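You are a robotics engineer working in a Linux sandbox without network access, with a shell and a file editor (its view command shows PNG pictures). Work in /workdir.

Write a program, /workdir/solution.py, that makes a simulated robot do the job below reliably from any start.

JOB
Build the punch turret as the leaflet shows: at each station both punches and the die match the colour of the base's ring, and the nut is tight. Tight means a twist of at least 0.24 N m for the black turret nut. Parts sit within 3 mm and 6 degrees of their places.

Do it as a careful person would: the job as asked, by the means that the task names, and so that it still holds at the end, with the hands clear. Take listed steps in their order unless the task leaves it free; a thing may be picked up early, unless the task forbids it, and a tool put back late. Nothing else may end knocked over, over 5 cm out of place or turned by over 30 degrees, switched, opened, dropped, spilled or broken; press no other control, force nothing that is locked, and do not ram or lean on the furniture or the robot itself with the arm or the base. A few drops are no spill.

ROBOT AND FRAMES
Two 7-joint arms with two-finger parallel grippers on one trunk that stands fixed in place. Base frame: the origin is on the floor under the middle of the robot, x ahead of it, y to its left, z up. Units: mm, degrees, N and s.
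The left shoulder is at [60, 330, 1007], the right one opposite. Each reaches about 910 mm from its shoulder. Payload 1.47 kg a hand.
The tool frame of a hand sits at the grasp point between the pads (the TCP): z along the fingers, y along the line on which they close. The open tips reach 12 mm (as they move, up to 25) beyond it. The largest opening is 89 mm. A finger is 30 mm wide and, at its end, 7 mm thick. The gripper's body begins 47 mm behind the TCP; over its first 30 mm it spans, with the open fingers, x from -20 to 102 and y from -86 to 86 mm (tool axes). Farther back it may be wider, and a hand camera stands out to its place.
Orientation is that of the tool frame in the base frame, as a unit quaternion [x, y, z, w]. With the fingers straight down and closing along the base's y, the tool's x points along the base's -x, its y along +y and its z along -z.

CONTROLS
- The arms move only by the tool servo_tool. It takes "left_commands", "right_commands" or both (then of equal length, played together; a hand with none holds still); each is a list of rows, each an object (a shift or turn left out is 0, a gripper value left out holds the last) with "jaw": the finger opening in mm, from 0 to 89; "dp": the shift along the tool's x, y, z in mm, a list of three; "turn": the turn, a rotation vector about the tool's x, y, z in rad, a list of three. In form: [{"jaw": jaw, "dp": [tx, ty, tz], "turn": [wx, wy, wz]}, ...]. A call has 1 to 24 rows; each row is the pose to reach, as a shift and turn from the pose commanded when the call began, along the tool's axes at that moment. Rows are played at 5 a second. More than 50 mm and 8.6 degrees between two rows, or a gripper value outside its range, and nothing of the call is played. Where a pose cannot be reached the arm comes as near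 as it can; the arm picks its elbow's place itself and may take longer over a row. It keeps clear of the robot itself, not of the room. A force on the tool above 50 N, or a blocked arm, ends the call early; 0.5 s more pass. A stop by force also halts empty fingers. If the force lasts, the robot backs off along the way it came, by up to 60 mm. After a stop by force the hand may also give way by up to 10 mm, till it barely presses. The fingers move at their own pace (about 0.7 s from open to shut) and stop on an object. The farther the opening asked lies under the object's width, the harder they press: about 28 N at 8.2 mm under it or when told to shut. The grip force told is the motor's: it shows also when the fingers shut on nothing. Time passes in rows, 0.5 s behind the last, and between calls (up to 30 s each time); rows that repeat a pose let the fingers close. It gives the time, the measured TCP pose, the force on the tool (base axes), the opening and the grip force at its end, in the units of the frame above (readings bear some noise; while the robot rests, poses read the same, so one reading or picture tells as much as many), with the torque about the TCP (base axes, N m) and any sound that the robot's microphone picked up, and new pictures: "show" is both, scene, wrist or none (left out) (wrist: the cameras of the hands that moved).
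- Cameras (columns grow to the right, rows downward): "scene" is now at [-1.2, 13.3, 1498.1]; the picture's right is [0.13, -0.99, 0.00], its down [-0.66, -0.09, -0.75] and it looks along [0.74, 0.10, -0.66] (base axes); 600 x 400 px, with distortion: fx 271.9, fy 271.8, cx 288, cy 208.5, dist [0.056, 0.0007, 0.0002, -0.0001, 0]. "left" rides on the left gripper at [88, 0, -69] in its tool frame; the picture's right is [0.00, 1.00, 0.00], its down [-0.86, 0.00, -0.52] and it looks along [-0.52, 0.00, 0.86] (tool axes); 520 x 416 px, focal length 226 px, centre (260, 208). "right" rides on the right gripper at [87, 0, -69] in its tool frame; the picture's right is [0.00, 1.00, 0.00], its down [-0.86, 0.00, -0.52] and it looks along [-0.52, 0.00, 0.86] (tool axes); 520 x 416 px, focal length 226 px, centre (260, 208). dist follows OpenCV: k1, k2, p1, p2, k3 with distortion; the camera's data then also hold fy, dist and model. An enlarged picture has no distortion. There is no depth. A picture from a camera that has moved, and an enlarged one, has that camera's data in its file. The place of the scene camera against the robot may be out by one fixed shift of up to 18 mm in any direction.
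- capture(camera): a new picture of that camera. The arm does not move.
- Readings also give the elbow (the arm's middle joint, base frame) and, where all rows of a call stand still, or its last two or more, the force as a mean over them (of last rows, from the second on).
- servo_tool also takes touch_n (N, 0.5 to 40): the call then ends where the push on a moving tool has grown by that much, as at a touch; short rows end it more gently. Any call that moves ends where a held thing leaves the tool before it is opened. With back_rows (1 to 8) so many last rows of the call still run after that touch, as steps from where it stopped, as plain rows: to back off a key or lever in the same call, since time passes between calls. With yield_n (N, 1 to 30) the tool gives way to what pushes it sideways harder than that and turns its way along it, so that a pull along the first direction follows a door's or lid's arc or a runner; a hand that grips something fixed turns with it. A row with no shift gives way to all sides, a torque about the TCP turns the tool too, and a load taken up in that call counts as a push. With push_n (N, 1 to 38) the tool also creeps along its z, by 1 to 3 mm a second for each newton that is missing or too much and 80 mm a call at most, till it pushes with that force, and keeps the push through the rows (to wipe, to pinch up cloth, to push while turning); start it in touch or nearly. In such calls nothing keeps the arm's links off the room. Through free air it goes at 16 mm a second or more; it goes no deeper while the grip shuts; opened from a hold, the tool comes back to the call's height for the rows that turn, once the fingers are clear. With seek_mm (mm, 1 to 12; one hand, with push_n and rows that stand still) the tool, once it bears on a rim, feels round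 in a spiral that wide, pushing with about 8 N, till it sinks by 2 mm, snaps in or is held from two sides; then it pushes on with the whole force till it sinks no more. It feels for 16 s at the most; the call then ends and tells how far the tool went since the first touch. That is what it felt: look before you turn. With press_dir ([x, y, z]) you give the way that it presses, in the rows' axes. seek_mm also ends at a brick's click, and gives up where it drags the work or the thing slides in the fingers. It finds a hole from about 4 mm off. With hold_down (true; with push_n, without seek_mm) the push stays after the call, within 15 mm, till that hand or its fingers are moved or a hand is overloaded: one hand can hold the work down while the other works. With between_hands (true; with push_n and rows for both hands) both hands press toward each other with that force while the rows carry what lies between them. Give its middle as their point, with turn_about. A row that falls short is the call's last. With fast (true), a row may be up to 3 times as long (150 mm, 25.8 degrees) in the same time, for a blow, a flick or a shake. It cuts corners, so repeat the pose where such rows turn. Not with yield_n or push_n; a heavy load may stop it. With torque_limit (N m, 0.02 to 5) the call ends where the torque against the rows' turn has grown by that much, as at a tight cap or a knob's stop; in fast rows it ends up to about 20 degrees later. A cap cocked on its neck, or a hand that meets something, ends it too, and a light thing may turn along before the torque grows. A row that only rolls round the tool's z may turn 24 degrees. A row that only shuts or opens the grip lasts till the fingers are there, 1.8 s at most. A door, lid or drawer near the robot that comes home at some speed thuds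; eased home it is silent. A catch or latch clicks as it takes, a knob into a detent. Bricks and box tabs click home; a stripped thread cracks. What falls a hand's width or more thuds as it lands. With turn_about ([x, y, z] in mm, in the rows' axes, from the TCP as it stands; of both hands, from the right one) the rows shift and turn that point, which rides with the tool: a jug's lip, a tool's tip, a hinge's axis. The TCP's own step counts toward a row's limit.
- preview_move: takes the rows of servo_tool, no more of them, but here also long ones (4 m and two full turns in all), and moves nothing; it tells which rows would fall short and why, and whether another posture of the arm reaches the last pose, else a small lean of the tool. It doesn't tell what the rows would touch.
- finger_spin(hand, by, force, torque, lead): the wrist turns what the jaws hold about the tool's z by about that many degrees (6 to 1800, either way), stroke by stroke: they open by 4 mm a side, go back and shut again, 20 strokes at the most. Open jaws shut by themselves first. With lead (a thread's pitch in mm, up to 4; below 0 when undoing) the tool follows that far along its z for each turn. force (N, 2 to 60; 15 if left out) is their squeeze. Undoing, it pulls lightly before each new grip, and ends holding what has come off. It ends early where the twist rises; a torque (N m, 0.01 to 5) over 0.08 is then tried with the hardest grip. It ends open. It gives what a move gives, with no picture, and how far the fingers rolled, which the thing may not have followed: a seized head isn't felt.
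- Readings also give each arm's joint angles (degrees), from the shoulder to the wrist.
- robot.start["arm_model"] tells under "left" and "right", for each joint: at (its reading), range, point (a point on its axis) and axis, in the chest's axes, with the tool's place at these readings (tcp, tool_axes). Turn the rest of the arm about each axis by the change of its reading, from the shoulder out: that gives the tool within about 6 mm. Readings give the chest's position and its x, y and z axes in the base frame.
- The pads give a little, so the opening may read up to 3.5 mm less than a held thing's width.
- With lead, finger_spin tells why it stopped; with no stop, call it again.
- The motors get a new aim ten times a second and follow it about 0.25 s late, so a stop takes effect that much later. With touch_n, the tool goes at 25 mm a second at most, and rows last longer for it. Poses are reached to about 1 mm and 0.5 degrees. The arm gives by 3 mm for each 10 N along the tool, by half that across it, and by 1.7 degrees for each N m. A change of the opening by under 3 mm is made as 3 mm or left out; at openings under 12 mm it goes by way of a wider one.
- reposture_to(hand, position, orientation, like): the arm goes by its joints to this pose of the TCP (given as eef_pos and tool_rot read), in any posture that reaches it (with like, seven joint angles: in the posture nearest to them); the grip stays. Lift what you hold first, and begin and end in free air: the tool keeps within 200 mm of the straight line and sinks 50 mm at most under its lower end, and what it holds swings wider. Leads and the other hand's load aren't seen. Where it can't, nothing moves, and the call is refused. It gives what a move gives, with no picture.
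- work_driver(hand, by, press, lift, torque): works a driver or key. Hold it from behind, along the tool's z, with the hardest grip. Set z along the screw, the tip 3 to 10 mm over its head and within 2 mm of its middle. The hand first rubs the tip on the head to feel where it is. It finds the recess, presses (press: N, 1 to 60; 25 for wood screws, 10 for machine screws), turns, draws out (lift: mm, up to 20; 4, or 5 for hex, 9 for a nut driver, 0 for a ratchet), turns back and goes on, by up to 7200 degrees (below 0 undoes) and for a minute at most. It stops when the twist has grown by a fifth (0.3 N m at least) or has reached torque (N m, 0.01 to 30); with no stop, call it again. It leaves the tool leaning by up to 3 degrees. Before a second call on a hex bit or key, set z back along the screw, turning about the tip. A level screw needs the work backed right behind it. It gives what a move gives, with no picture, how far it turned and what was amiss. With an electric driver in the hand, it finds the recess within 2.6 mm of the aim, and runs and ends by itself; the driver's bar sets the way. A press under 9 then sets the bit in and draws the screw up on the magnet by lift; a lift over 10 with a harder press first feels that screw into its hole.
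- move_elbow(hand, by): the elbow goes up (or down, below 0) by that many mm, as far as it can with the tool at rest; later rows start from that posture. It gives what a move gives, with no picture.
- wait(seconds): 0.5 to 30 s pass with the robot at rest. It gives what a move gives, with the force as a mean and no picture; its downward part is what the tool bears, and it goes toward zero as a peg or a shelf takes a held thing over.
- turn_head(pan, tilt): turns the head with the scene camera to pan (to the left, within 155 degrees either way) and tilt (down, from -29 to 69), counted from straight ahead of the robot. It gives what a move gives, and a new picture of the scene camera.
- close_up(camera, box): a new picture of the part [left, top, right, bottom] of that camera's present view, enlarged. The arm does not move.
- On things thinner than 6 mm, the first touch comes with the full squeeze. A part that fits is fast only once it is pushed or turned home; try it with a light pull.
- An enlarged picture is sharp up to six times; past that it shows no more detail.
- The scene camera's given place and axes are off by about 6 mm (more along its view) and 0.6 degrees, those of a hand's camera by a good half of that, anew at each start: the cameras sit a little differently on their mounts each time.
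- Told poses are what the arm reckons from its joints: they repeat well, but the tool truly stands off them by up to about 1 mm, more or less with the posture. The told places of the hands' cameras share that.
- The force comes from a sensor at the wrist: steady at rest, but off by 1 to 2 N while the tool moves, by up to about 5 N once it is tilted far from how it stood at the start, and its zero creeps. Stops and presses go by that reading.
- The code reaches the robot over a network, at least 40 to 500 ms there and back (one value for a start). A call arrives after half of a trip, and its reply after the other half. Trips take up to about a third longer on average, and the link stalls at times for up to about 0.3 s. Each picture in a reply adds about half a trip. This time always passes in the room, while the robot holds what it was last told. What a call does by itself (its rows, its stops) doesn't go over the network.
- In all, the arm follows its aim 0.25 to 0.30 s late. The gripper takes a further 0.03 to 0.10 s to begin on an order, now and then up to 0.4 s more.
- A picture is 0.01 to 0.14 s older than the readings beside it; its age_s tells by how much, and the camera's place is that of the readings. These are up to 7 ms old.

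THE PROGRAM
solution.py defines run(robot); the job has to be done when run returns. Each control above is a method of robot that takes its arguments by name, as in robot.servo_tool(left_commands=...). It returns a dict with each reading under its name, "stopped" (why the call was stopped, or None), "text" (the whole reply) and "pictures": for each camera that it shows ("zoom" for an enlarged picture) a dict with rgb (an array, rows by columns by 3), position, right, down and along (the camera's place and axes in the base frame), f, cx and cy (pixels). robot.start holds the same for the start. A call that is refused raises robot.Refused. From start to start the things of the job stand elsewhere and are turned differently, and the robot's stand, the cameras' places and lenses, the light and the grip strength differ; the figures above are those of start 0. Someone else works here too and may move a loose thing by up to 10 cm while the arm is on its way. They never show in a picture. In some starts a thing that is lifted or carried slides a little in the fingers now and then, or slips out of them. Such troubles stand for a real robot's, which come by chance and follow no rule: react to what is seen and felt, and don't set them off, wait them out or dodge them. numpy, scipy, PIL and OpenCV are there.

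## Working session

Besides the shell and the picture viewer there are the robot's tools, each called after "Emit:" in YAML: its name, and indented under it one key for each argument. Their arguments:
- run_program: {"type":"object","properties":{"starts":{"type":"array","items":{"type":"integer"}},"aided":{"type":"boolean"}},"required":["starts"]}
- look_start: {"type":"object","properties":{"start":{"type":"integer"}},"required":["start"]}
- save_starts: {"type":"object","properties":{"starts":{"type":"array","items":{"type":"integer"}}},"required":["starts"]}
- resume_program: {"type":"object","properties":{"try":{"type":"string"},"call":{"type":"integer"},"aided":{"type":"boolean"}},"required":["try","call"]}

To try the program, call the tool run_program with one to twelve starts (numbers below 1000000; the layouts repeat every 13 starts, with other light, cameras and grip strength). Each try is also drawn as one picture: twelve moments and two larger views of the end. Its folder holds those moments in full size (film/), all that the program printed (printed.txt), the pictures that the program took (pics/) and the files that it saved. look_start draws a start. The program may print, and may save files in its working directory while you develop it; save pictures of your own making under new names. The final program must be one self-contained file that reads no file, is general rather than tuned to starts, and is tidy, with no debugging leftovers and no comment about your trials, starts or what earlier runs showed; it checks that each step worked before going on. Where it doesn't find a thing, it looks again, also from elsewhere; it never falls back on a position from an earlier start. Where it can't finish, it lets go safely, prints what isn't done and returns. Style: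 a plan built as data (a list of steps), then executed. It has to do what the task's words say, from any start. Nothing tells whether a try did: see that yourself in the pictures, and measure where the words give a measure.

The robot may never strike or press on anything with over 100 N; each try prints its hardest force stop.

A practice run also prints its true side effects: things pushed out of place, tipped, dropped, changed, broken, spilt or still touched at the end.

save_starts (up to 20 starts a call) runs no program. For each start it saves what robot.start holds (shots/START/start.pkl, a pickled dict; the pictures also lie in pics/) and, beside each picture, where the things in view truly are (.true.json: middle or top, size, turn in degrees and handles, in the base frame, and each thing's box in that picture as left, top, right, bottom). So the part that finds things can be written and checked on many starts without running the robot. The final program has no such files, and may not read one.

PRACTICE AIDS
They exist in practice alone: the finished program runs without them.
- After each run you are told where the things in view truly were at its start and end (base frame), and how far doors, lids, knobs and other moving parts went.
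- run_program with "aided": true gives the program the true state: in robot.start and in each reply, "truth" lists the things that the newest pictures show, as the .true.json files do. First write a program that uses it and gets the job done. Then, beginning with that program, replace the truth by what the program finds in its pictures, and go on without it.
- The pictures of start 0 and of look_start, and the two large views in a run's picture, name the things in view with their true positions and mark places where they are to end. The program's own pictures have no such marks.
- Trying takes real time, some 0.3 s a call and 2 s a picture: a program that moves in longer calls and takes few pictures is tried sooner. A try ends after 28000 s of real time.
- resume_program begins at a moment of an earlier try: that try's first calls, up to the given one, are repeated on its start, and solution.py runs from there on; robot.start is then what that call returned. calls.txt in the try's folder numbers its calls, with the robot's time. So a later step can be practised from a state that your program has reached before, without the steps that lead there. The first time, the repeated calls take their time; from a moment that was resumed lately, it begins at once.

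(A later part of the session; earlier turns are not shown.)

View /workdir/dev/m0.png

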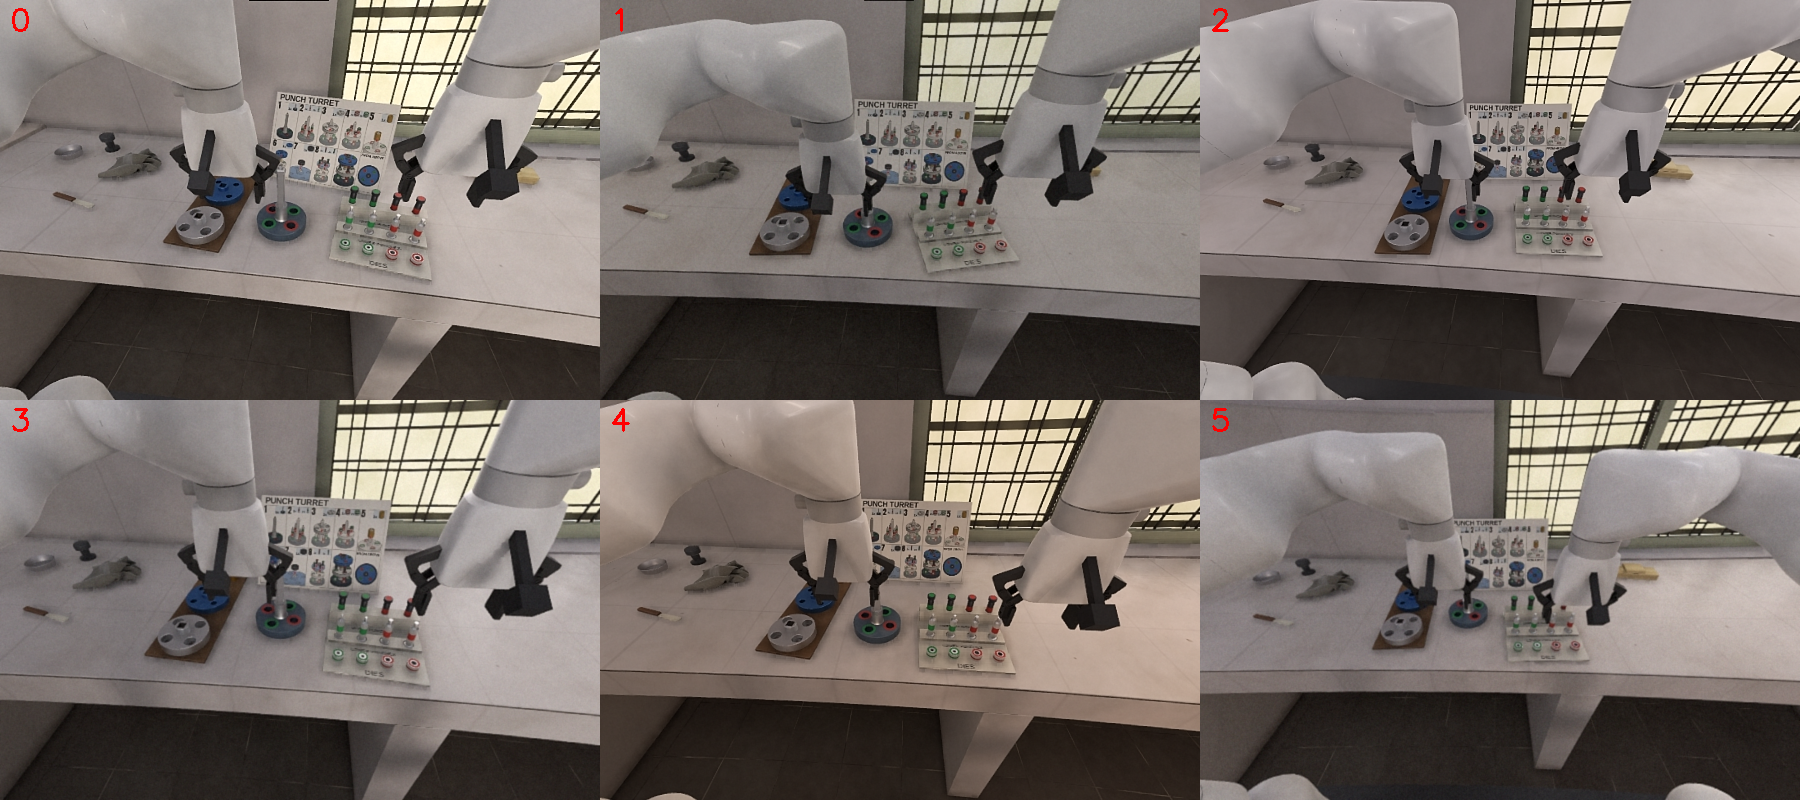

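View /workdir/dev/m1.png

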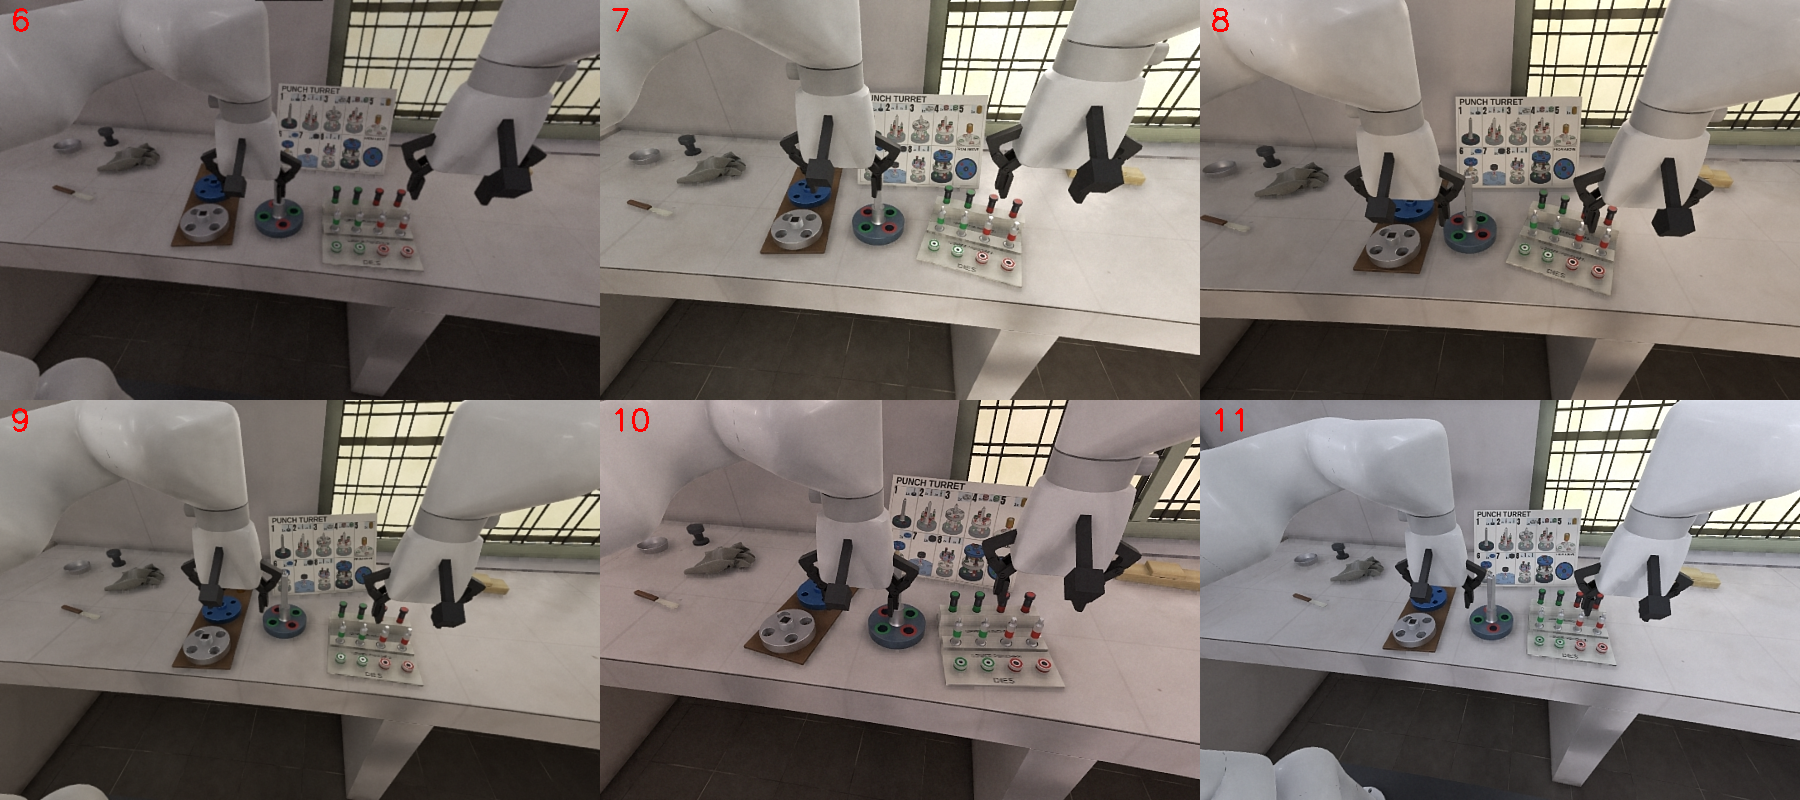

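```bash
cd /workdir; cat > dev/lib0.py <<'E'
import numpy as np, json, pickle
from scipy.spatial.transform import Rotation as Rot
from PIL import Image
def down(yaw=0.0, tilt=0.0):
    return Rot.from_euler('z',yaw,degrees=True)*Rot.from_euler('y',-tilt,degrees=True)*Rot.from_quat([0,1,0,0])
class A:
    def __init__(s,robot):
        s.r=robot; s.last=robot.start
        s.p={h:np.array(robot.start[h+'_eef_pos'],float) for h in('left','right')}
        s.R={h:Rot.from_quat(robot.start[h+'_tool_rot']) for h in('left','right')}
    def go(s,h,p,R=None,jaw=None,step=40,**kw):
        p=np.array(p,float); R=s.R[h] if R is None else R
        while True:
            dp=s.R[h].inv().apply(p-s.p[h]); w=(s.R[h].inv()*R).as_rotvec()
            n=max(1,int(np.ceil(max(np.linalg.norm(dp)/step,np.degrees(np.linalg.norm(w))/8))))
            m=min(n,24)
            rows=[dict(dp=list(dp*(i+1)/n),turn=list(w*(i+1)/n),**({'jaw':jaw} if jaw is not None else {})) for i in range(m)]
            r=s.r.servo_tool(**{h+'_commands':rows},**kw); s.last=r
            s.p[h]=s.p[h]+s.R[h].apply(dp*m/n); s.R[h]=s.R[h]*Rot.from_rotvec(w*m/n)
            if r['stopped']:
                print('STOP',r['stopped']); s.p[h]=np.array(r[h+'_eef_pos']); s.R[h]=Rot.from_quat(r[h+'_tool_rot']); return r
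            if m==n: return r
def save(name,pic):
    Image.fromarray(pic['rgb']).save(name+'.png')
def proj(pic,P):
    d=np.array(P,float)-pic['position']; z=d@pic['along']
    return pic['cx']+pic['f']*(d@pic['right'])/z, pic['cy']+pic['f']*(d@pic['down'])/z
E
cat dev/lib0.py > solution.py; cat >> solution.py <<'E'
def run(robot):
    a=A(robot)
    r=a.go('left',[400,480,1250],down(0)); print(r['text'])
    r=a.go('right',[400,-480,1250],down(0)); print(r['text'])
    r=robot.capture(camera='scene'); print(r['text']); print(json.dumps(r.get('truth')))
    for box in ([270,85,405,195],[272,88,340,150],[335,95,403,155],[272,135,340,190],[330,140,398,195],[160,150,260,255],[245,155,320,245],[320,180,440,285]):
        r=robot.close_up(camera='scene',box=box); print(r['text'][-400:]); print({k:(v if k!='rgb' else v.shape) for k,v in r['pictures']['zoom'].items()})
E
```

```text
(no output)
```

Emit:
run_program:
  starts: [0]
  aided: true

```text
start 0: the program ran to its end; ended at 6 s after 11 calls; force stops 0; side effects: none; picture: runs/002_start0/film.png
truly, at the start (base frame, mm): turret base middle [602.0, 111.0, 998.0], turned -90.0 degrees; silver die table middle [546.0, 345.0, 924.0], turned -96.0 degrees; blue punch guide middle [715.0, 328.0, 918.0], turned -96.0 degrees; brass turret spacer middle [845.0, 275.0, 921.0], turned -96.0 degrees; green lower punch middle [596.0, -91.0, 943.0], turned -98.0 degrees; green die middle [522.0, -80.0, 909.0], turned -98.0 degrees; green upper punch middle [680.0, -103.0, 945.0], turned -98.0 degrees; red lower punch middle [578.0, -213.0, 943.0], turned -98.0 degrees; red die middle [504.0, -202.0, 909.0], turned -98.0 degrees; red upper punch middle [662.0, -225.0, 945.0], turned -98.0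 degrees; green lower punch middle [587.0, -152.0, 943.0], turned -98.0 degrees; green die middle [513.0, -141.0, 909.0], turned -98.0 degrees; green upper punch middle [671.0, -164.0, 945.0], turned -98.0 degrees; red lower punch middle [569.0, -275.0, 943.0], turned -98.0 degrees; red die middle [495.0, -264.0, 909.0], turned -98.0 degrees; red upper punch middle [654.0, -287.0, 945.0], turned -98.0 degrees
truly, at the end (base frame, mm): turret base middle [602.0, 111.0, 998.0], turned -90.0 degrees; silver die table middle [546.0, 345.0, 924.0], turned -96.0 degrees; blue punch guide middle [715.0, 328.0, 918.0], turned -96.0 degrees; brass turret spacer middle [845.0, 275.0, 921.0], turned -96.0 degrees; green lower punch middle [596.0, -91.0, 943.0], turned -98.0 degrees; green die middle [522.0, -80.0, 909.0], turned -98.0 degrees; green upper punch middle [680.0, -103.0, 945.0], turned -98.0 degrees; red lower punch middle [578.0, -213.0, 943.0], turned -98.0 degrees; red die middle [504.0, -202.0, 909.0], turned -98.0 degrees; red upper punch middle [662.0, -225.0, 945.0], turned -98.0 degrees; green lower punch middle [587.0, -152.0, 943.0], turned -98.0 degrees; green die middle [513.0, -141.0, 909.0], turned -98.0 degrees; green upper punch middle [671.0, -164.0, 945.0], turned -98.0 degrees; red lower punch middle [569.0, -275.0, 943.0], turned -98.0 degrees; red die middle [495.0, -264.0, 909.0], turned -98.0 degrees; red upper punch middle [654.0, -287.0, 945.0], turned -98.0 degrees

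{'position': array([-1.1000e+00,  1.3300e+01,  1.4981e+03]), 'right': array([ 0.131 , -0.9914,  0.    ]), 'down': array([-0.6587, -0.0871, -0.7473]), 'along': array([ 0.7409,  0.0979, -0.6645]), 'f': 989.0, 'cx': 122.1, 'cy': 444.2, 'age_s': 0.024, 'rgb': (396, 600, 3)}
6.49 times; it has an f, cx and cy of its own
{'position': array([-1.2000e+00,  1.3300e+01,  1.4981e+03]), 'right': array([ 0.131 , -0.9914,  0.    ]), 'down': array([-0.6587, -0.087 , -0.7473]), 'along': array([ 0.7409,  0.0979, -0.6644]), 'f': 1765.1, 'cx': 183.7, 'cy': 773.9, 'age_s': 0.038, 'rgb': (396, 600, 3)}
6.66 times; it has an f, cx and cy of its own
{'position': array([-1.2000e+00,  1.3300e+01,  1.4981e+03]), 'right': array([ 0.131 , -0.9914,  0.    ]), 'down': array([-0.6587, -0.087 , -0.7473]), 'along': array([ 0.7409,  0.0979, -0.6644]), 'f': 1811.0, 'cx': -233.5, 'cy': 748.0, 'age_s': 0.019, 'rgb': (396, 600, 3)}
7.24 times; it has an f, cx and cy of its own
{'position': array([-1.2000e+00,  1.3300e+01,  1.4981e+03]), 'right': array([ 0.131 , -0.9914,  0.    ]), 'down': array([-0.6587, -0.087 , -0.7473]), 'along': array([ 0.7409,  0.0979, -0.6644]), 'f': 1967.6, 'cx': 169.8, 'cy': 529.5, 'age_s': 0.033, 'rgb': (396, 600, 3)}
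7.21 times; it has an f, cx and cy of its own
{'position': array([-1.2000e+00,  1.3300e+01,  1.4981e+03]), 'right': array([ 0.131 , -0.9914,  0.    ]), 'down': array([-0.6587, -0.087 , -0.7473]), 'along': array([ 0.7409,  0.0979, -0.6644]), 'f': 1961.7, 'cx': -244.3, 'cy': 492.1, 'age_s': 0.047, 'rgb': (396, 600, 3)}
3.78 times; it has an f, cx and cy of its own
{'position': array([-1.2000e+00,  1.3300e+01,  1.4981e+03]), 'right': array([ 0.131 , -0.9914,  0.    ]), 'down': array([-0.6587, -0.087 , -0.7473]), 'along': array([ 0.7409,  0.0979, -0.6644]), 'f': 1027.4, 'cx': 591.4, 'cy': 220.4, 'age_s': 0.028, 'rgb': (396, 600, 3)}
4.41 times; it has an f, cx and cy of its own
{'position': array([-1.2000e+00,  1.3300e+01,  1.4981e+03]), 'right': array([ 0.131 , -0.9914,  0.    ]), 'down': array([-0.6587, -0.087 , -0.7473]), 'along': array([ 0.7409,  0.0979, -0.6644]), 'f': 1198.1, 'cx': 324.2, 'cy': 235.1, 'age_s': 0.042, 'rgb': (396, 600, 3)}
3.78 times; it has an f, cx and cy of its own
{'position': array([-1.2000e+00,  1.3300e+01,  1.4981e+03]), 'right': array([ 0.131 , -0.9914,  0.    ]), 'down': array([-0.6587, -0.087 , -0.7473]), 'along': array([ 0.7409,  0.0979, -0.6644]), 'f': 1029.0, 'cx': -43.1, 'cy': 107.5, 'age_s': 0.022, 'rgb': (396, 600, 3)}
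```

```bash
cd /workdir; ls -R runs | head -70; head -c 3000 runs/002_start0/printed.txt; cat runs/002_start0/calls.txt
```

```text
runs:
002_start0

runs/002_start0:
calls.txt
film
film.png
pics
printed.txt
solution.py

runs/002_start0/film:
00_0s.png
01_0s.png
02_0s.png
03_5s.png
04_5s.png
05_5s.png
06_5s.png
07_5s.png
08_5s.png
09_6s.png
10_6s.png
11_6s.png

runs/002_start0/pics:
000_left.json
000_left.png
000_right.json
000_right.png
000_scene.json
000_scene.png
003_scene.json
003_scene.png
004_zoom.json
004_zoom.png
005_zoom.json
005_zoom.png
006_zoom.json
006_zoom.png
007_zoom.json
007_zoom.png
008_zoom.json
008_zoom.png
009_zoom.json
009_zoom.png
010_zoom.json
010_zoom.png
011_zoom.json
011_zoom.png
time: 2.4
left_eef_pos: [400.1, 480.1, 1249.7]
left_tool_rot: [0.001, 1.0, -0.001, -0.001]
left_contact_force: [-0.5, -0.2, 0.1]
left_ft_torque: [0.01, -0.07, 0.0]
left_gripper_width: 88.8
left_grasp_force: 0.0
left_joint angles: [70.8, -32.7, -54.8, 77.1, -30.3, 119.5, -175.4]
left_elbow: [57.0, 468.9, 1270.1]
right_eef_pos: [353.3, -169.3, 1236.2]
right_tool_rot: [0.0, 1.0, 0.001, 0.001]
right_contact_force: [-0.3, 0.1, 0.1]
right_ft_torque: [-0.01, -0.03, 0.0]
right_gripper_width: 88.8
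right_grasp_force: 0.1
right_joint angles: [68.8, -21.7, -26.9, 89.8, -10.3, 109.4, -139.9]
right_elbow: [59.1, -399.0, 1296.0]
left joints allow a turn about the tool's z of: [30.0, -360.0]
chest position: [-0.1, -0.1, 1007.0]
chest axes: [[1.0, -0.0001, 0.0001], [0.0001, 1.0, 0.0002], [-0.0001, -0.0002, 1.0]]
head pan, tilt: [7.5, 41.6]
time: 4.7
left_eef_pos: [400.2, 480.4, 1249.6]
left_tool_rot: [0.0, 1.0, 0.001, 0.0]
left_contact_force: [-0.1, 0.3, -0.2]
left_ft_torque: [-0.03, -0.01, 0.01]
left_gripper_width: 88.8
left_grasp_force: 0.0
left_joint angles: [70.5, -32.6, -54.6, 77.2, -30.3, 119.3, -175.4]
left_elbow: [55.9, 469.1, 1269.9]
right_eef_pos: [400.4, -479.8, 1249.6]
right_tool_rot: [0.0, 1.0, 0.002, 0.0]
right_contact_force: [0.0, 0.4, 0.3]
right_ft_torque: [-0.05, 0.01, 0.0]
right_gripper_width: 88.8
right_grasp_force: 0.1
right_joint angles: [81.5, -40.9, -52.0, 75.8, -38.9, 125.2, -167.6]
right_elbow: [76.2, -502.1, 1250.1]
right joints allow a turn about the tool's z of: [360.0, -30.0]
chest position: [-0.1, 0.2, 1007.0]
chest axes: [[1.0, 0.0, 0.0], [0.0, 1.0, -0.0002], [0.0, 0.0002, 1.0]]
head pan, tilt: [7.5, 41.6]
taken
[{"name": "turret base", "centre": [602.0, 111.0, 998.0], "size": [152.0, 152.0, 216.0], "yaw": -90.0, "tilt": 0, "foot_top_z": [890.0, 1106.0]}, {"name": "silver die table", "centre": [546.0, 345.0, 924.0], "size": [136.0, 136.0, 49.0], "yaw": -96.0, "tilt": 0, "foot_top_z": [900.0, 949.0]}, {"name": "blue punch guide", "centre": [715.0, 328.0, 918.0], "size": [136.0, 136.0, 36.0], "yaw": -96.0, "tilt": 0, "foot_top_z": [900.0, 936.0]}, {"name": "brass turret spacer", "centre": [845.0, 275.0, 921.0], "size": [35.0, 35.0, 42.0], "yaw": -96.0, "tilt": 0, "foot_top_z": [900.0, 942.0]}, {"name": "green lower punch", "centre": [596.0, -91.0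, 943.0], "size": [25.0, 25.0, 90.0], "yaw": -98.0, "tilt": 0, "foot_top_z": [898.0, 988.0]}, {"name": "green die", "centre": [522.0, -80.0, 909.0], "size": [29.0, 29.0, 22.0], "yaw": -98.0, "tilt": 0, "foot_top_z": [898.0, 920.0]}, {"name": "green upper punch", "centre": [680.0, -103.0, 945.0], "size": [25.0, 25.0, 95.0], "yaw": -98.0, "tilt": 0, "foot_top_z": [898.0, 993.0]}, {"name": "red lower punch", "centre": [578.0, -213.0, 943.0], "size": [25.0, 25.0, 90.0], "yaw": -98.0, "tilt": 0, "foot_top_z": [898.0, 988.0]}, {"name": "red die", "centre": [504.0, -202.0, 909.0], "size": [29.0, 29.0, 22.0], "yaw": -98.0, "tilt": 0, "foot_top_z": [898.0, 920.0]}, {"name": "red upper punch", "centre":1 2.4 s servo_tool
2 4.7 s servo_tool
3 4.8 s capture
4 5.0 s close_up
5 5.2 s close_up
6 5.3 s close_up
7 5.5 s close_up
8 5.7 s close_up
9 5.9 s close_up
10 6.1 s close_up
11 6.2 s close_up
```

View /workdir/runs/002_start0/film.png

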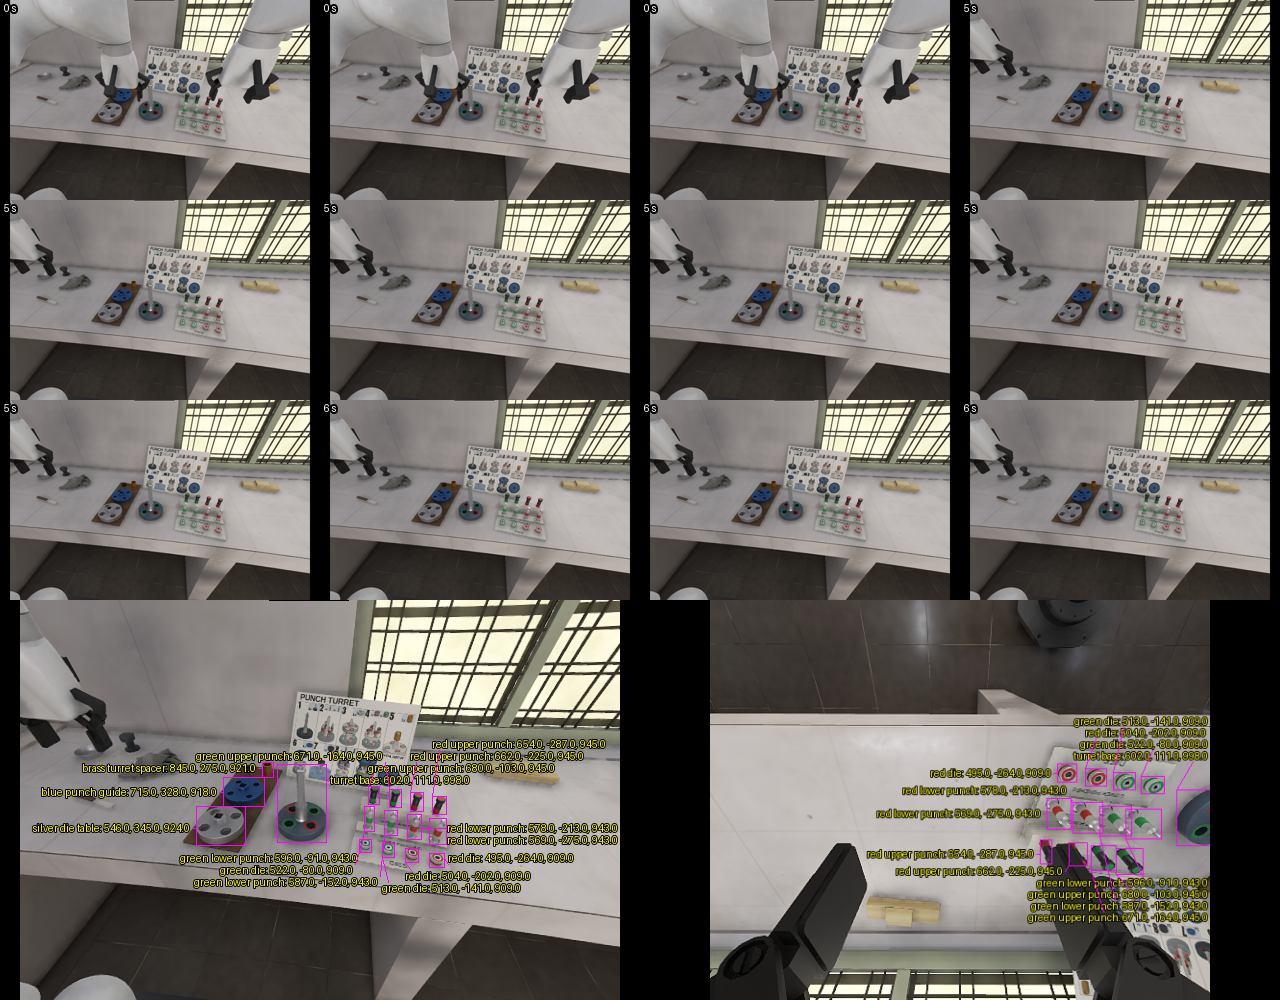

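```bash
cd /workdir; cat > dev/mont.py <<'E'
import sys, cv2, numpy as np
out=sys.argv[1]; cols=int(sys.argv[2]); sc=float(sys.argv[3]); fs=sys.argv[4:]
ims=[]
for f in fs:
    im=cv2.imread(f); im=cv2.resize(im,None,fx=sc,fy=sc,interpolation=cv2.INTER_CUBIC if sc>1 else cv2.INTER_AREA)
    cv2.putText(im,f.split('/')[-1][:-4],(4,14),0,0.5,(0,255,255),1); ims.append(im)
H=max(i.shape[0] for i in ims); W=max(i.shape[1] for i in ims)
ims=[cv2.copyMakeBorder(i,0,H-i.shape[0],0,W-i.shape[1],0) for i in ims]
while len(ims)%cols: ims.append(np.zeros_like(ims[0]))
cv2.imwrite(out,np.vstack([np.hstack(ims[i:i+cols]) for i in range(0,len(ims),cols)]))
E
P=runs/002_start0/pics; python3 dev/mont.py dev/a.png 2 1.5 $P/00[5-8]_zoom.png;  python3 dev/mont.py dev/b.png 2 1.5 $P/004_zoom.png $P/009_zoom.png $P/01[01]_zoom.png
```

```text
(no output)
```

View /workdir/dev/a.png

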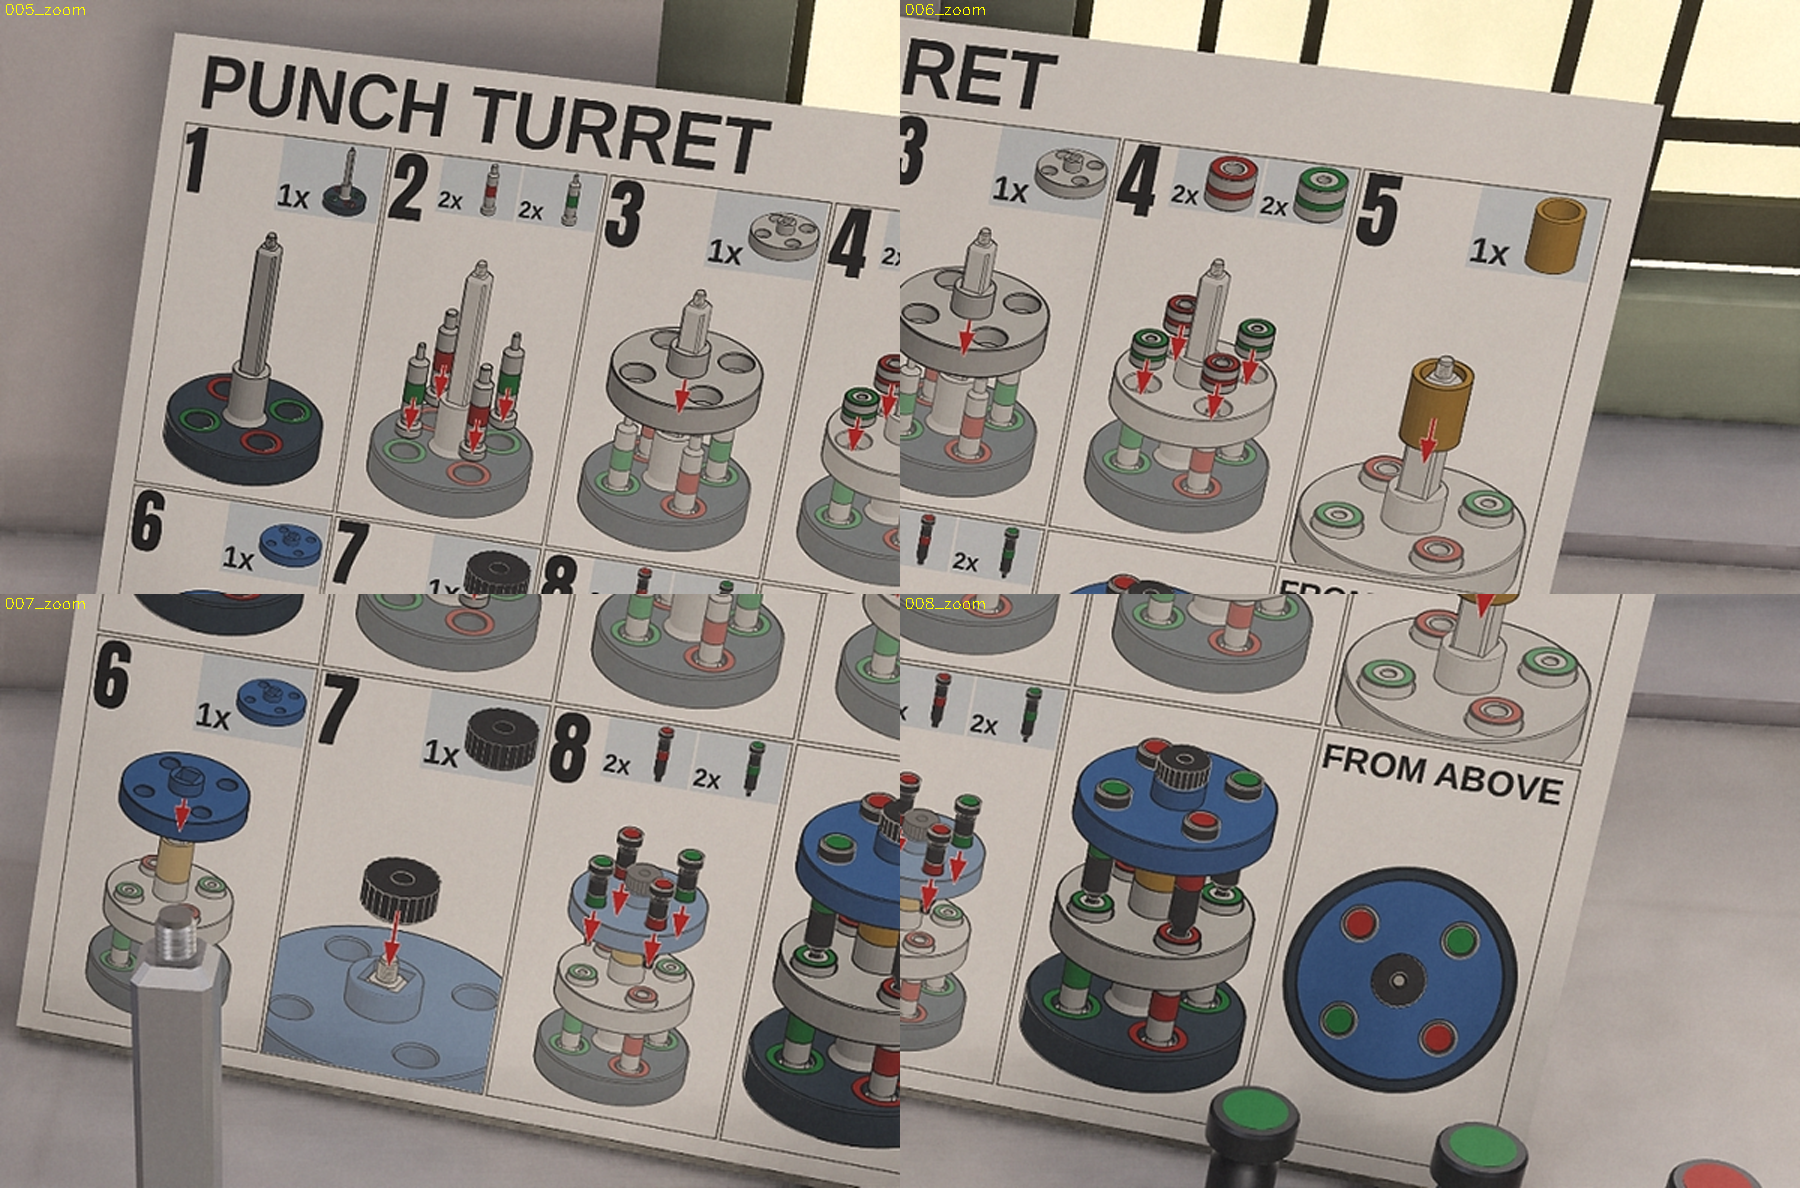

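View /workdir/dev/b.png

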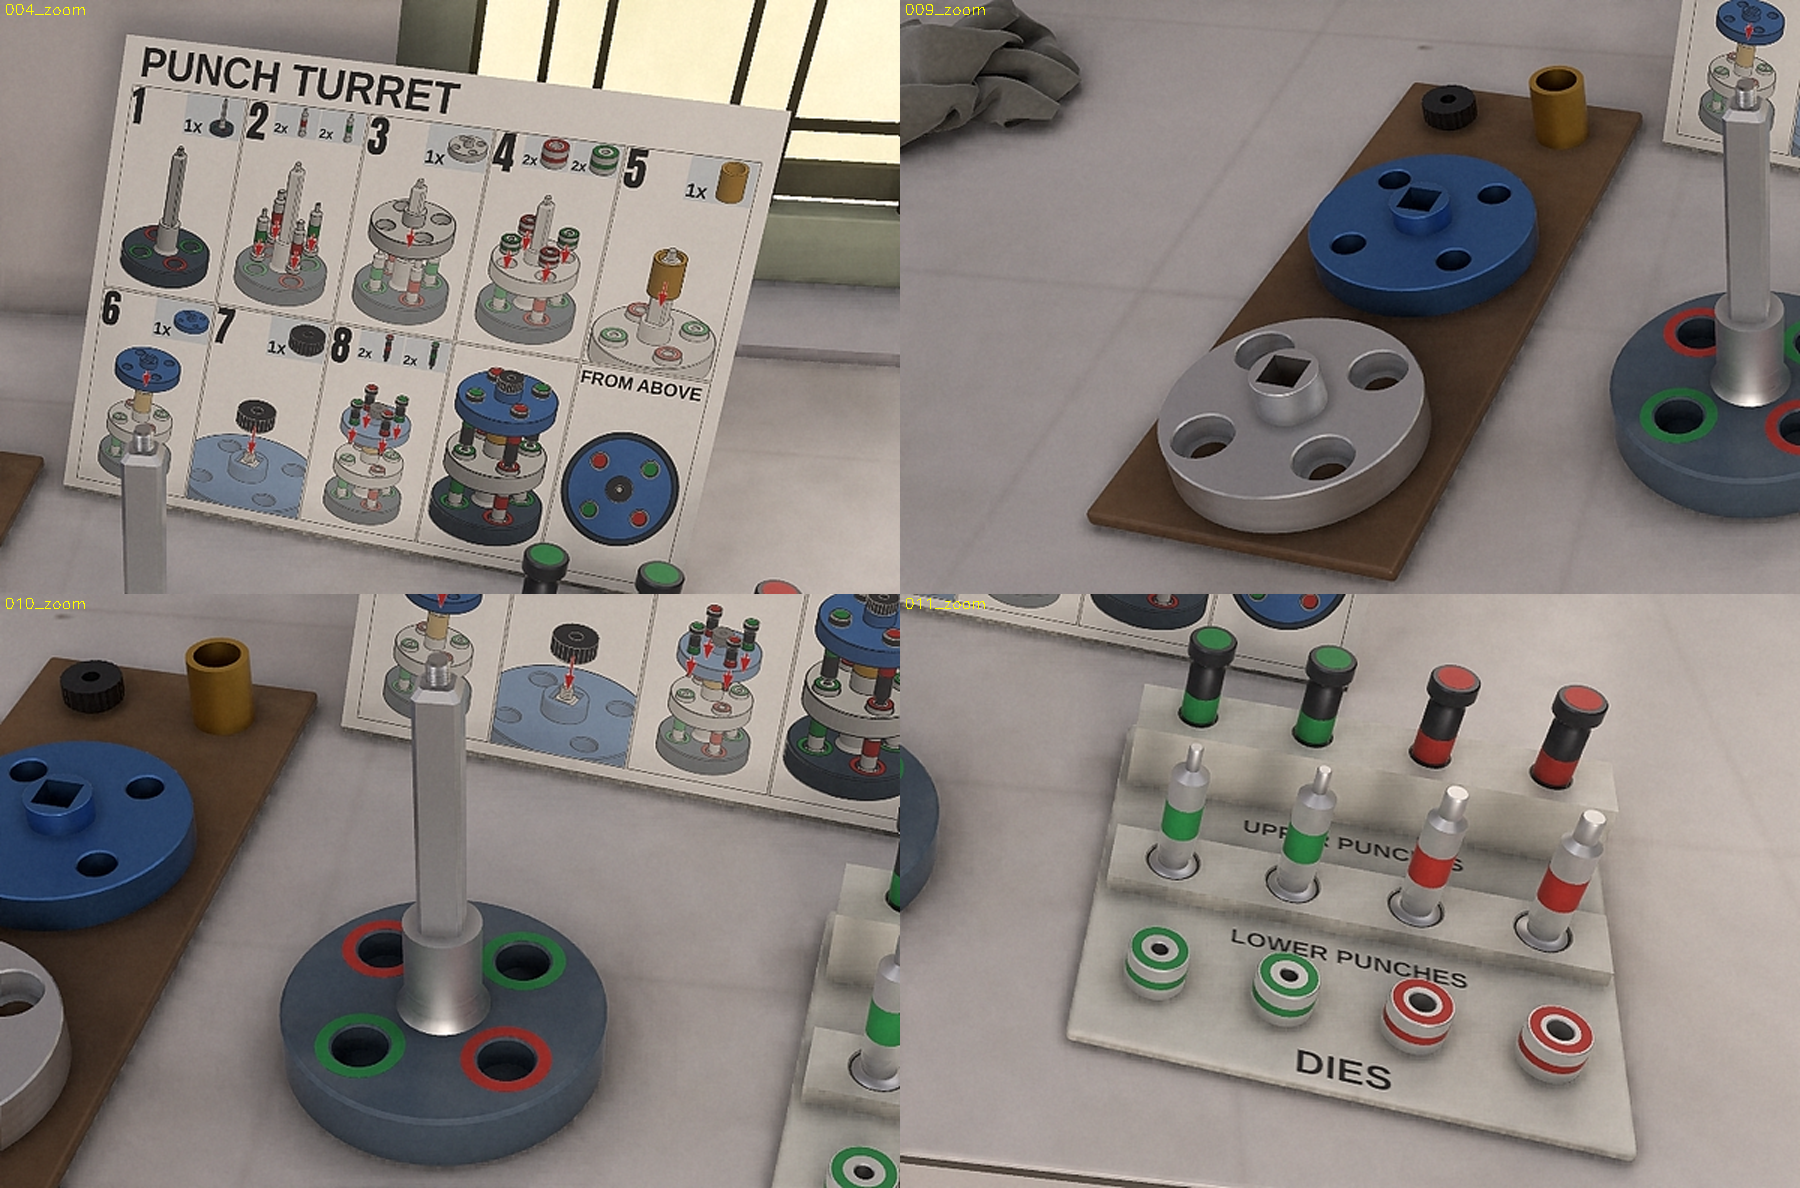

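```bash
cd /workdir; cat > dev/kin.py <<'E'
import numpy as np, pickle
from scipy.spatial.transform import Rotation as Rot
d=pickle.load(open('/workdir/shots/0/start.pkl','rb'))
def rod(a,t):
    K=np.array([[0,-a[2],a[1]],[a[2],0,-a[0]],[-a[1],a[0],0]])
    return np.eye(3)+np.sin(t)*K+(1-np.cos(t))*K@K
class Kin:
    def __init__(s,d,h):
        m=d['arm_model'][h]; s.at=np.radians(m['at']); s.lo,s.hi=np.radians(m['range']).T
        s.pt=np.array(m['point'])+d['chest position']; s.ax=np.array(m['axis']); s.ax/=np.linalg.norm(s.ax,axis=1)[:,None]
        s.tcp=np.array(m['tcp'])+d['chest position']; s.R0=Rot.from_matrix(np.array(m['tool_axes']).T).as_matrix()
    def fk(s,q):
        R=np.eye(3); t=np.zeros(3); P=[];A=[]
        for i in range(7):
            P.append(R@s.pt[i]+t); A.append(R@s.ax[i])
            Ri=rod(s.ax[i],q[i]-s.at[i]); t=t+R@(s.pt[i]-Ri@s.pt[i]); R=R@Ri
        return R@s.tcp+t,R@s.R0,np.array(P),np.array(A)
if __name__=='__main__':
    np.set_printoptions(precision=2,suppress=True)
    for h in('left','right'):
        k=Kin(d,h); p,R,P,A=k.fk(np.zeros(7)); print(h,p,R,P,A,sep='\n')
        print(max((np.linalg.norm(k.fk(np.radians([0,0,0,e,0,0,0]))[2][4]-P[0]),e) for e in range(-3,60)))
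    k=Kin(d,'left'); print(k.fk(np.radians([70.5, -32.6, -54.6, 77.2, -30.3, 119.3, -175.4]))[:2])
E
python3 dev/kin.py
```

```text
left
[ -41.14  329.95 1889.28]
[[-1.  0. -0.]
 [-0. -1. -0.]
 [-0. -0.  1.]]
[[  59.9   330.   1007.  ]
 [  59.9   330.   1007.  ]
 [  59.91  330.03 1299.97]
 [ 112.36  330.   1300.02]
 [  34.86  329.98 1642.53]
 [  34.86  329.98 1642.53]
 [ -41.12  329.98 1739.48]]
[[ 0.  0. -1.]
 [-0.  1.  0.]
 [ 0. -0. -1.]
 [-0.  1. -0.]
 [ 0. -0. -1.]
 [-0.  1.  0.]
 [ 0.  0. -1.]]
(np.float64(648.8460964903206), 23)
right
[ -41.25 -329.98 1889.38]
[[-1.  0.  0.]
 [-0. -1.  0.]
 [ 0.  0.  1.]]
[[  59.9  -330.   1007.  ]
 [  59.9  -330.   1007.  ]
 [  59.88 -330.05 1299.99]
 [ 112.34 -329.96 1299.97]
 [  34.84 -330.01 1642.53]
 [  34.84 -330.01 1642.53]
 [ -41.19 -330.02 1739.58]]
[[ 0.  0.  1.]
 [-0.  1.  0.]
 [ 0.  0.  1.]
 [-0.  1.  0.]
 [ 0. -0.  1.]
 [-0.  1. -0.]
 [ 0.  0.  1.]]
(np.float64(648.8456552893339), 23)
(array([ 400.05,  480.24, 1250.1 ]), array([[-1.,  0.,  0.],
       [ 0.,  1.,  0.],
       [-0.,  0., -1.]]))
```

```bash
cd /workdir; cat dev/lib0.py > solution.py; cat >> solution.py <<'E'
def run(robot):
    a=A(robot); log=[]
    r=a.go('left',[400,480,1250],down(0))
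    r=robot.turn_head(pan=-15,tilt=25); sc=r['pictures']['scene']; print(sc['position'],sc['along'])
    C=sc['position']+sc['along']*600+sc['down']*90
    def shot(tag,h='right'):
        r=robot.wait(seconds=0.5)
        u,v=proj(sc,a.p[h]-a.R[h].apply([0,0,90]))
        z=robot.close_up(camera='scene',box=[int(u-110),int(v-73),int(u+110),int(v+73)])['pictures']['zoom']
        u,v=proj(sc,a.p[h]-a.R[h].apply([0,0,10]))
        z2=robot.close_up(camera='scene',box=[int(u-50),int(v-33),int(u+50),int(v+33)])['pictures']['zoom']
        w=robot.capture(camera=h)['pictures'][h]
        log.append((tag,{k:v for k,v in r.items() if k!='pictures'},z,z2,w))
        print(tag,r[h+'_eef_pos'],a.p[h],r[h+'_gripper_width'],r[h+'_joint angles'])
    z=sc['down']; x=-sc['along']; R0=Rot.from_matrix(np.array([x,np.cross(z,x),z]).T)
    C=np.array([380,-150,1180.]); al=(C-[0,0,-70]-sc['position']); al/=np.linalg.norm(al)
    z=np.array([0,0,-1.]); z=z-al*(z@al); z/=np.linalg.norm(z); x=-al; R0=Rot.from_matrix(np.array([x,np.cross(z,x),z]).T)
    for ang in (0,90,180):
        for jaw in ((89,35,19,0) if ang!=0 else (89,)):
            a.go('right',C,R0*Rot.from_euler('z',ang,degrees=True),jaw=jaw); robot.wait(seconds=1); shot((ang,jaw))
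    pickle.dump(log,open('log.pkl','wb'))
E
```

```text
(no output)
```

Emit:
run_program:
  starts: [0]

```text
start 0: the program ran to its end; ended at 48 s after 56 calls; force stops 0; side effects: none; picture: runs/003_start0/film.png
truly, at the start (base frame, mm): turret base middle [602.0, 111.0, 998.0], turned -90.0 degrees; silver die table middle [546.0, 345.0, 924.0], turned -96.0 degrees; blue punch guide middle [715.0, 328.0, 918.0], turned -96.0 degrees; brass turret spacer middle [845.0, 275.0, 921.0], turned -96.0 degrees; green lower punch middle [596.0, -91.0, 943.0], turned -98.0 degrees; green die middle [522.0, -80.0, 909.0], turned -98.0 degrees; green upper punch middle [680.0, -103.0, 945.0], turned -98.0 degrees; red lower punch middle [578.0, -213.0, 943.0], turned -98.0 degrees; red die middle [504.0, -202.0, 909.0], turned -98.0 degrees; red upper punch middle [662.0, -225.0, 945.0], turned -98.0 degrees; green lower punch middle [587.0, -152.0, 943.0], turned -98.0 degrees; green die middle [513.0, -141.0, 909.0], turned -98.0 degrees; green upper punch middle [671.0, -164.0, 945.0], turned -98.0 degrees; red lower punch middle [569.0, -275.0, 943.0], turned -98.0 degrees; red die middle [495.0, -264.0, 909.0], turned -98.0 degrees; red upper punch middle [654.0, -287.0, 945.0], turned -98.0 degrees
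truly, at the end (base frame, mm): turret base middle [602.0, 111.0, 998.0], turned -90.0 degrees; silver die table middle [546.0, 345.0, 924.0], turned -96.0 degrees; blue punch guide middle [715.0, 328.0, 918.0], turned -96.0 degrees; brass turret spacer middle [845.0, 275.0, 921.0], turned -96.0 degrees; green lower punch middle [596.0, -91.0, 943.0], turned -98.0 degrees; green die middle [522.0, -80.0, 909.0], turned -98.0 degrees; green upper punch middle [680.0, -103.0, 945.0], turned -98.0 degrees; red lower punch middle [578.0, -213.0, 943.0], turned -98.0 degrees; red die middle [504.0, -202.0, 909.0], turned -98.0 degrees; red upper punch middle [662.0, -225.0, 945.0], turned -98.0 degrees; green lower punch middle [587.0, -152.0, 943.0], turned -98.0 degrees; green die middle [513.0, -141.0, 909.0], turned -98.0 degrees; green upper punch middle [671.0, -164.0, 945.0], turned -98.0 degrees; red lower punch middle [569.0, -275.0, 943.0], turned -98.0 degrees; red die middle [495.0, -264.0, 909.0], turned -98.0 degrees; red upper punch middle [654.0, -287.0, 945.0], turned -98.0 degrees
[   7.9  -29.4 1529.4] [ 0.8751 -0.2339 -0.4236]
(0, 89) [379.8, -150.2, 1179.4] [ 380. -150. 1180.] 88.8 [57.6, 7.4, -48.1, 77.2, 26.2, 127.8, -143.2]
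(90, 89) [380.1, -150.2, 1179.6] [ 380. -150. 1180.] 88.8 [65.2, 9.3, -57.9, 76.6, 27.5, 129.0, -55.0]
(90, 35) [380.1, -150.2, 1179.5] [ 380. -150. 1180.] 34.9 [65.2, 9.3, -57.9, 76.6, 27.5, 129.0, -55.0]
(90, 19) [380.1, -150.2, 1179.6] [ 380. -150. 1180.] 18.9 [65.2, 9.3, -57.9, 76.6, 27.5, 129.0, -55.0]
(90, 0) [380.1, -150.2, 1179.6] [ 380. -150. 1180.] 0.0 [65.2, 9.3, -57.9, 76.6, 27.5, 129.0, -55.0]
(180, 89) [380.2, -149.7, 1179.7] [ 380. -150. 1180.] 88.8 [75.6, 14.6, -74.2, 75.9, 31.5, 131.7, 30.1]
(180, 35) [380.2, -149.7, 1179.7] [ 380. -150. 1180.] 35.7 [75.6, 14.6, -74.2, 75.9, 31.5, 131.7, 30.1]
(180, 19) [380.2, -149.7, 1179.7] [ 380. -150. 1180.] 18.5 [75.6, 14.6, -74.2, 75.9, 31.5, 131.7, 30.1]
(180, 0) [380.2, -149.7, 1179.7] [ 380. -150. 1180.] 0.0 [75.6, 14.6, -74.2, 75.9, 31.5, 131.7, 30.1]
```

```bash
cd /workdir; ls runs/003_start0; cat > dev/grid.py <<'E'
import pickle, numpy as np, cv2
from scipy.spatial.transform import Rotation as Rot
L=pickle.load(open('runs/003_start0/log.pkl','rb'))
def rect(pic,r,plane,lim,sc):
    p=np.array(r['right_eef_pos']); R=Rot.from_quat(r['right_tool_rot'])
    a=np.arange(lim[0],lim[1],1/sc); z=np.arange(lim[2],lim[3],1/sc)
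    Aa,Z=np.meshgrid(a,z); P=np.zeros(Aa.shape+(3,)); P[...,plane]=Aa; P[...,2]=Z
    W=R.apply(P.reshape(-1,3))+p-pic['position']; d=W@pic['along']
    u=(pic['cx']+pic['f']*(W@pic['right'])/d).reshape(Aa.shape); v=(pic['cy']+pic['f']*(W@pic['down'])/d).reshape(Aa.shape)
    im=cv2.remap(np.clip(255*(pic['rgb']/255.)**.6,0,255).astype(np.uint8),u.astype('f'),v.astype('f'),cv2.INTER_CUBIC)[...,::-1].copy()
    o=im.copy(); st=20 if sc<4 else 10
    for x in range(-200,200,st):
        X=int((x-lim[0])*sc); cv2.line(o,(X,0),(X,9999),(0,0,255) if x==0 else (0,200,0),1); cv2.putText(im,str(x),(X-8,12),0,.35,(0,255,255))
    for x in range(-400,200,st):
        X=int((x-lim[2])*sc); cv2.line(o,(0,X),(9999,X),(0,0,255) if x==0 else (0,200,0),1); cv2.putText(im,str(x),(0,X+4),0,.35,(0,255,255))
    return cv2.addWeighted(im,.7,o,.3,0)
top=np.hstack([rect(L[i][2],L[i][1],pl,(-120,130,-240,40),2.4) for i,pl in((0,1),(2,0),(7,1))])
bot=np.hstack([rect(L[i][3],L[i][1],pl,(-50,50,-60,40),4.5) for i,pl in((1,0),(3,0),(6,1),(7,1))])
cv2.imwrite('dev/a.png',np.vstack([top,bot]))
cv2.imwrite('dev/b.png',np.hstack([L[i][4]['rgb'][...,::-1] for i in (1,2,3)]))
E
python3 dev/grid.py
```

```text
calls.txt
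film
film.png
log.pkl
pics
printed.txt
solution.py
```

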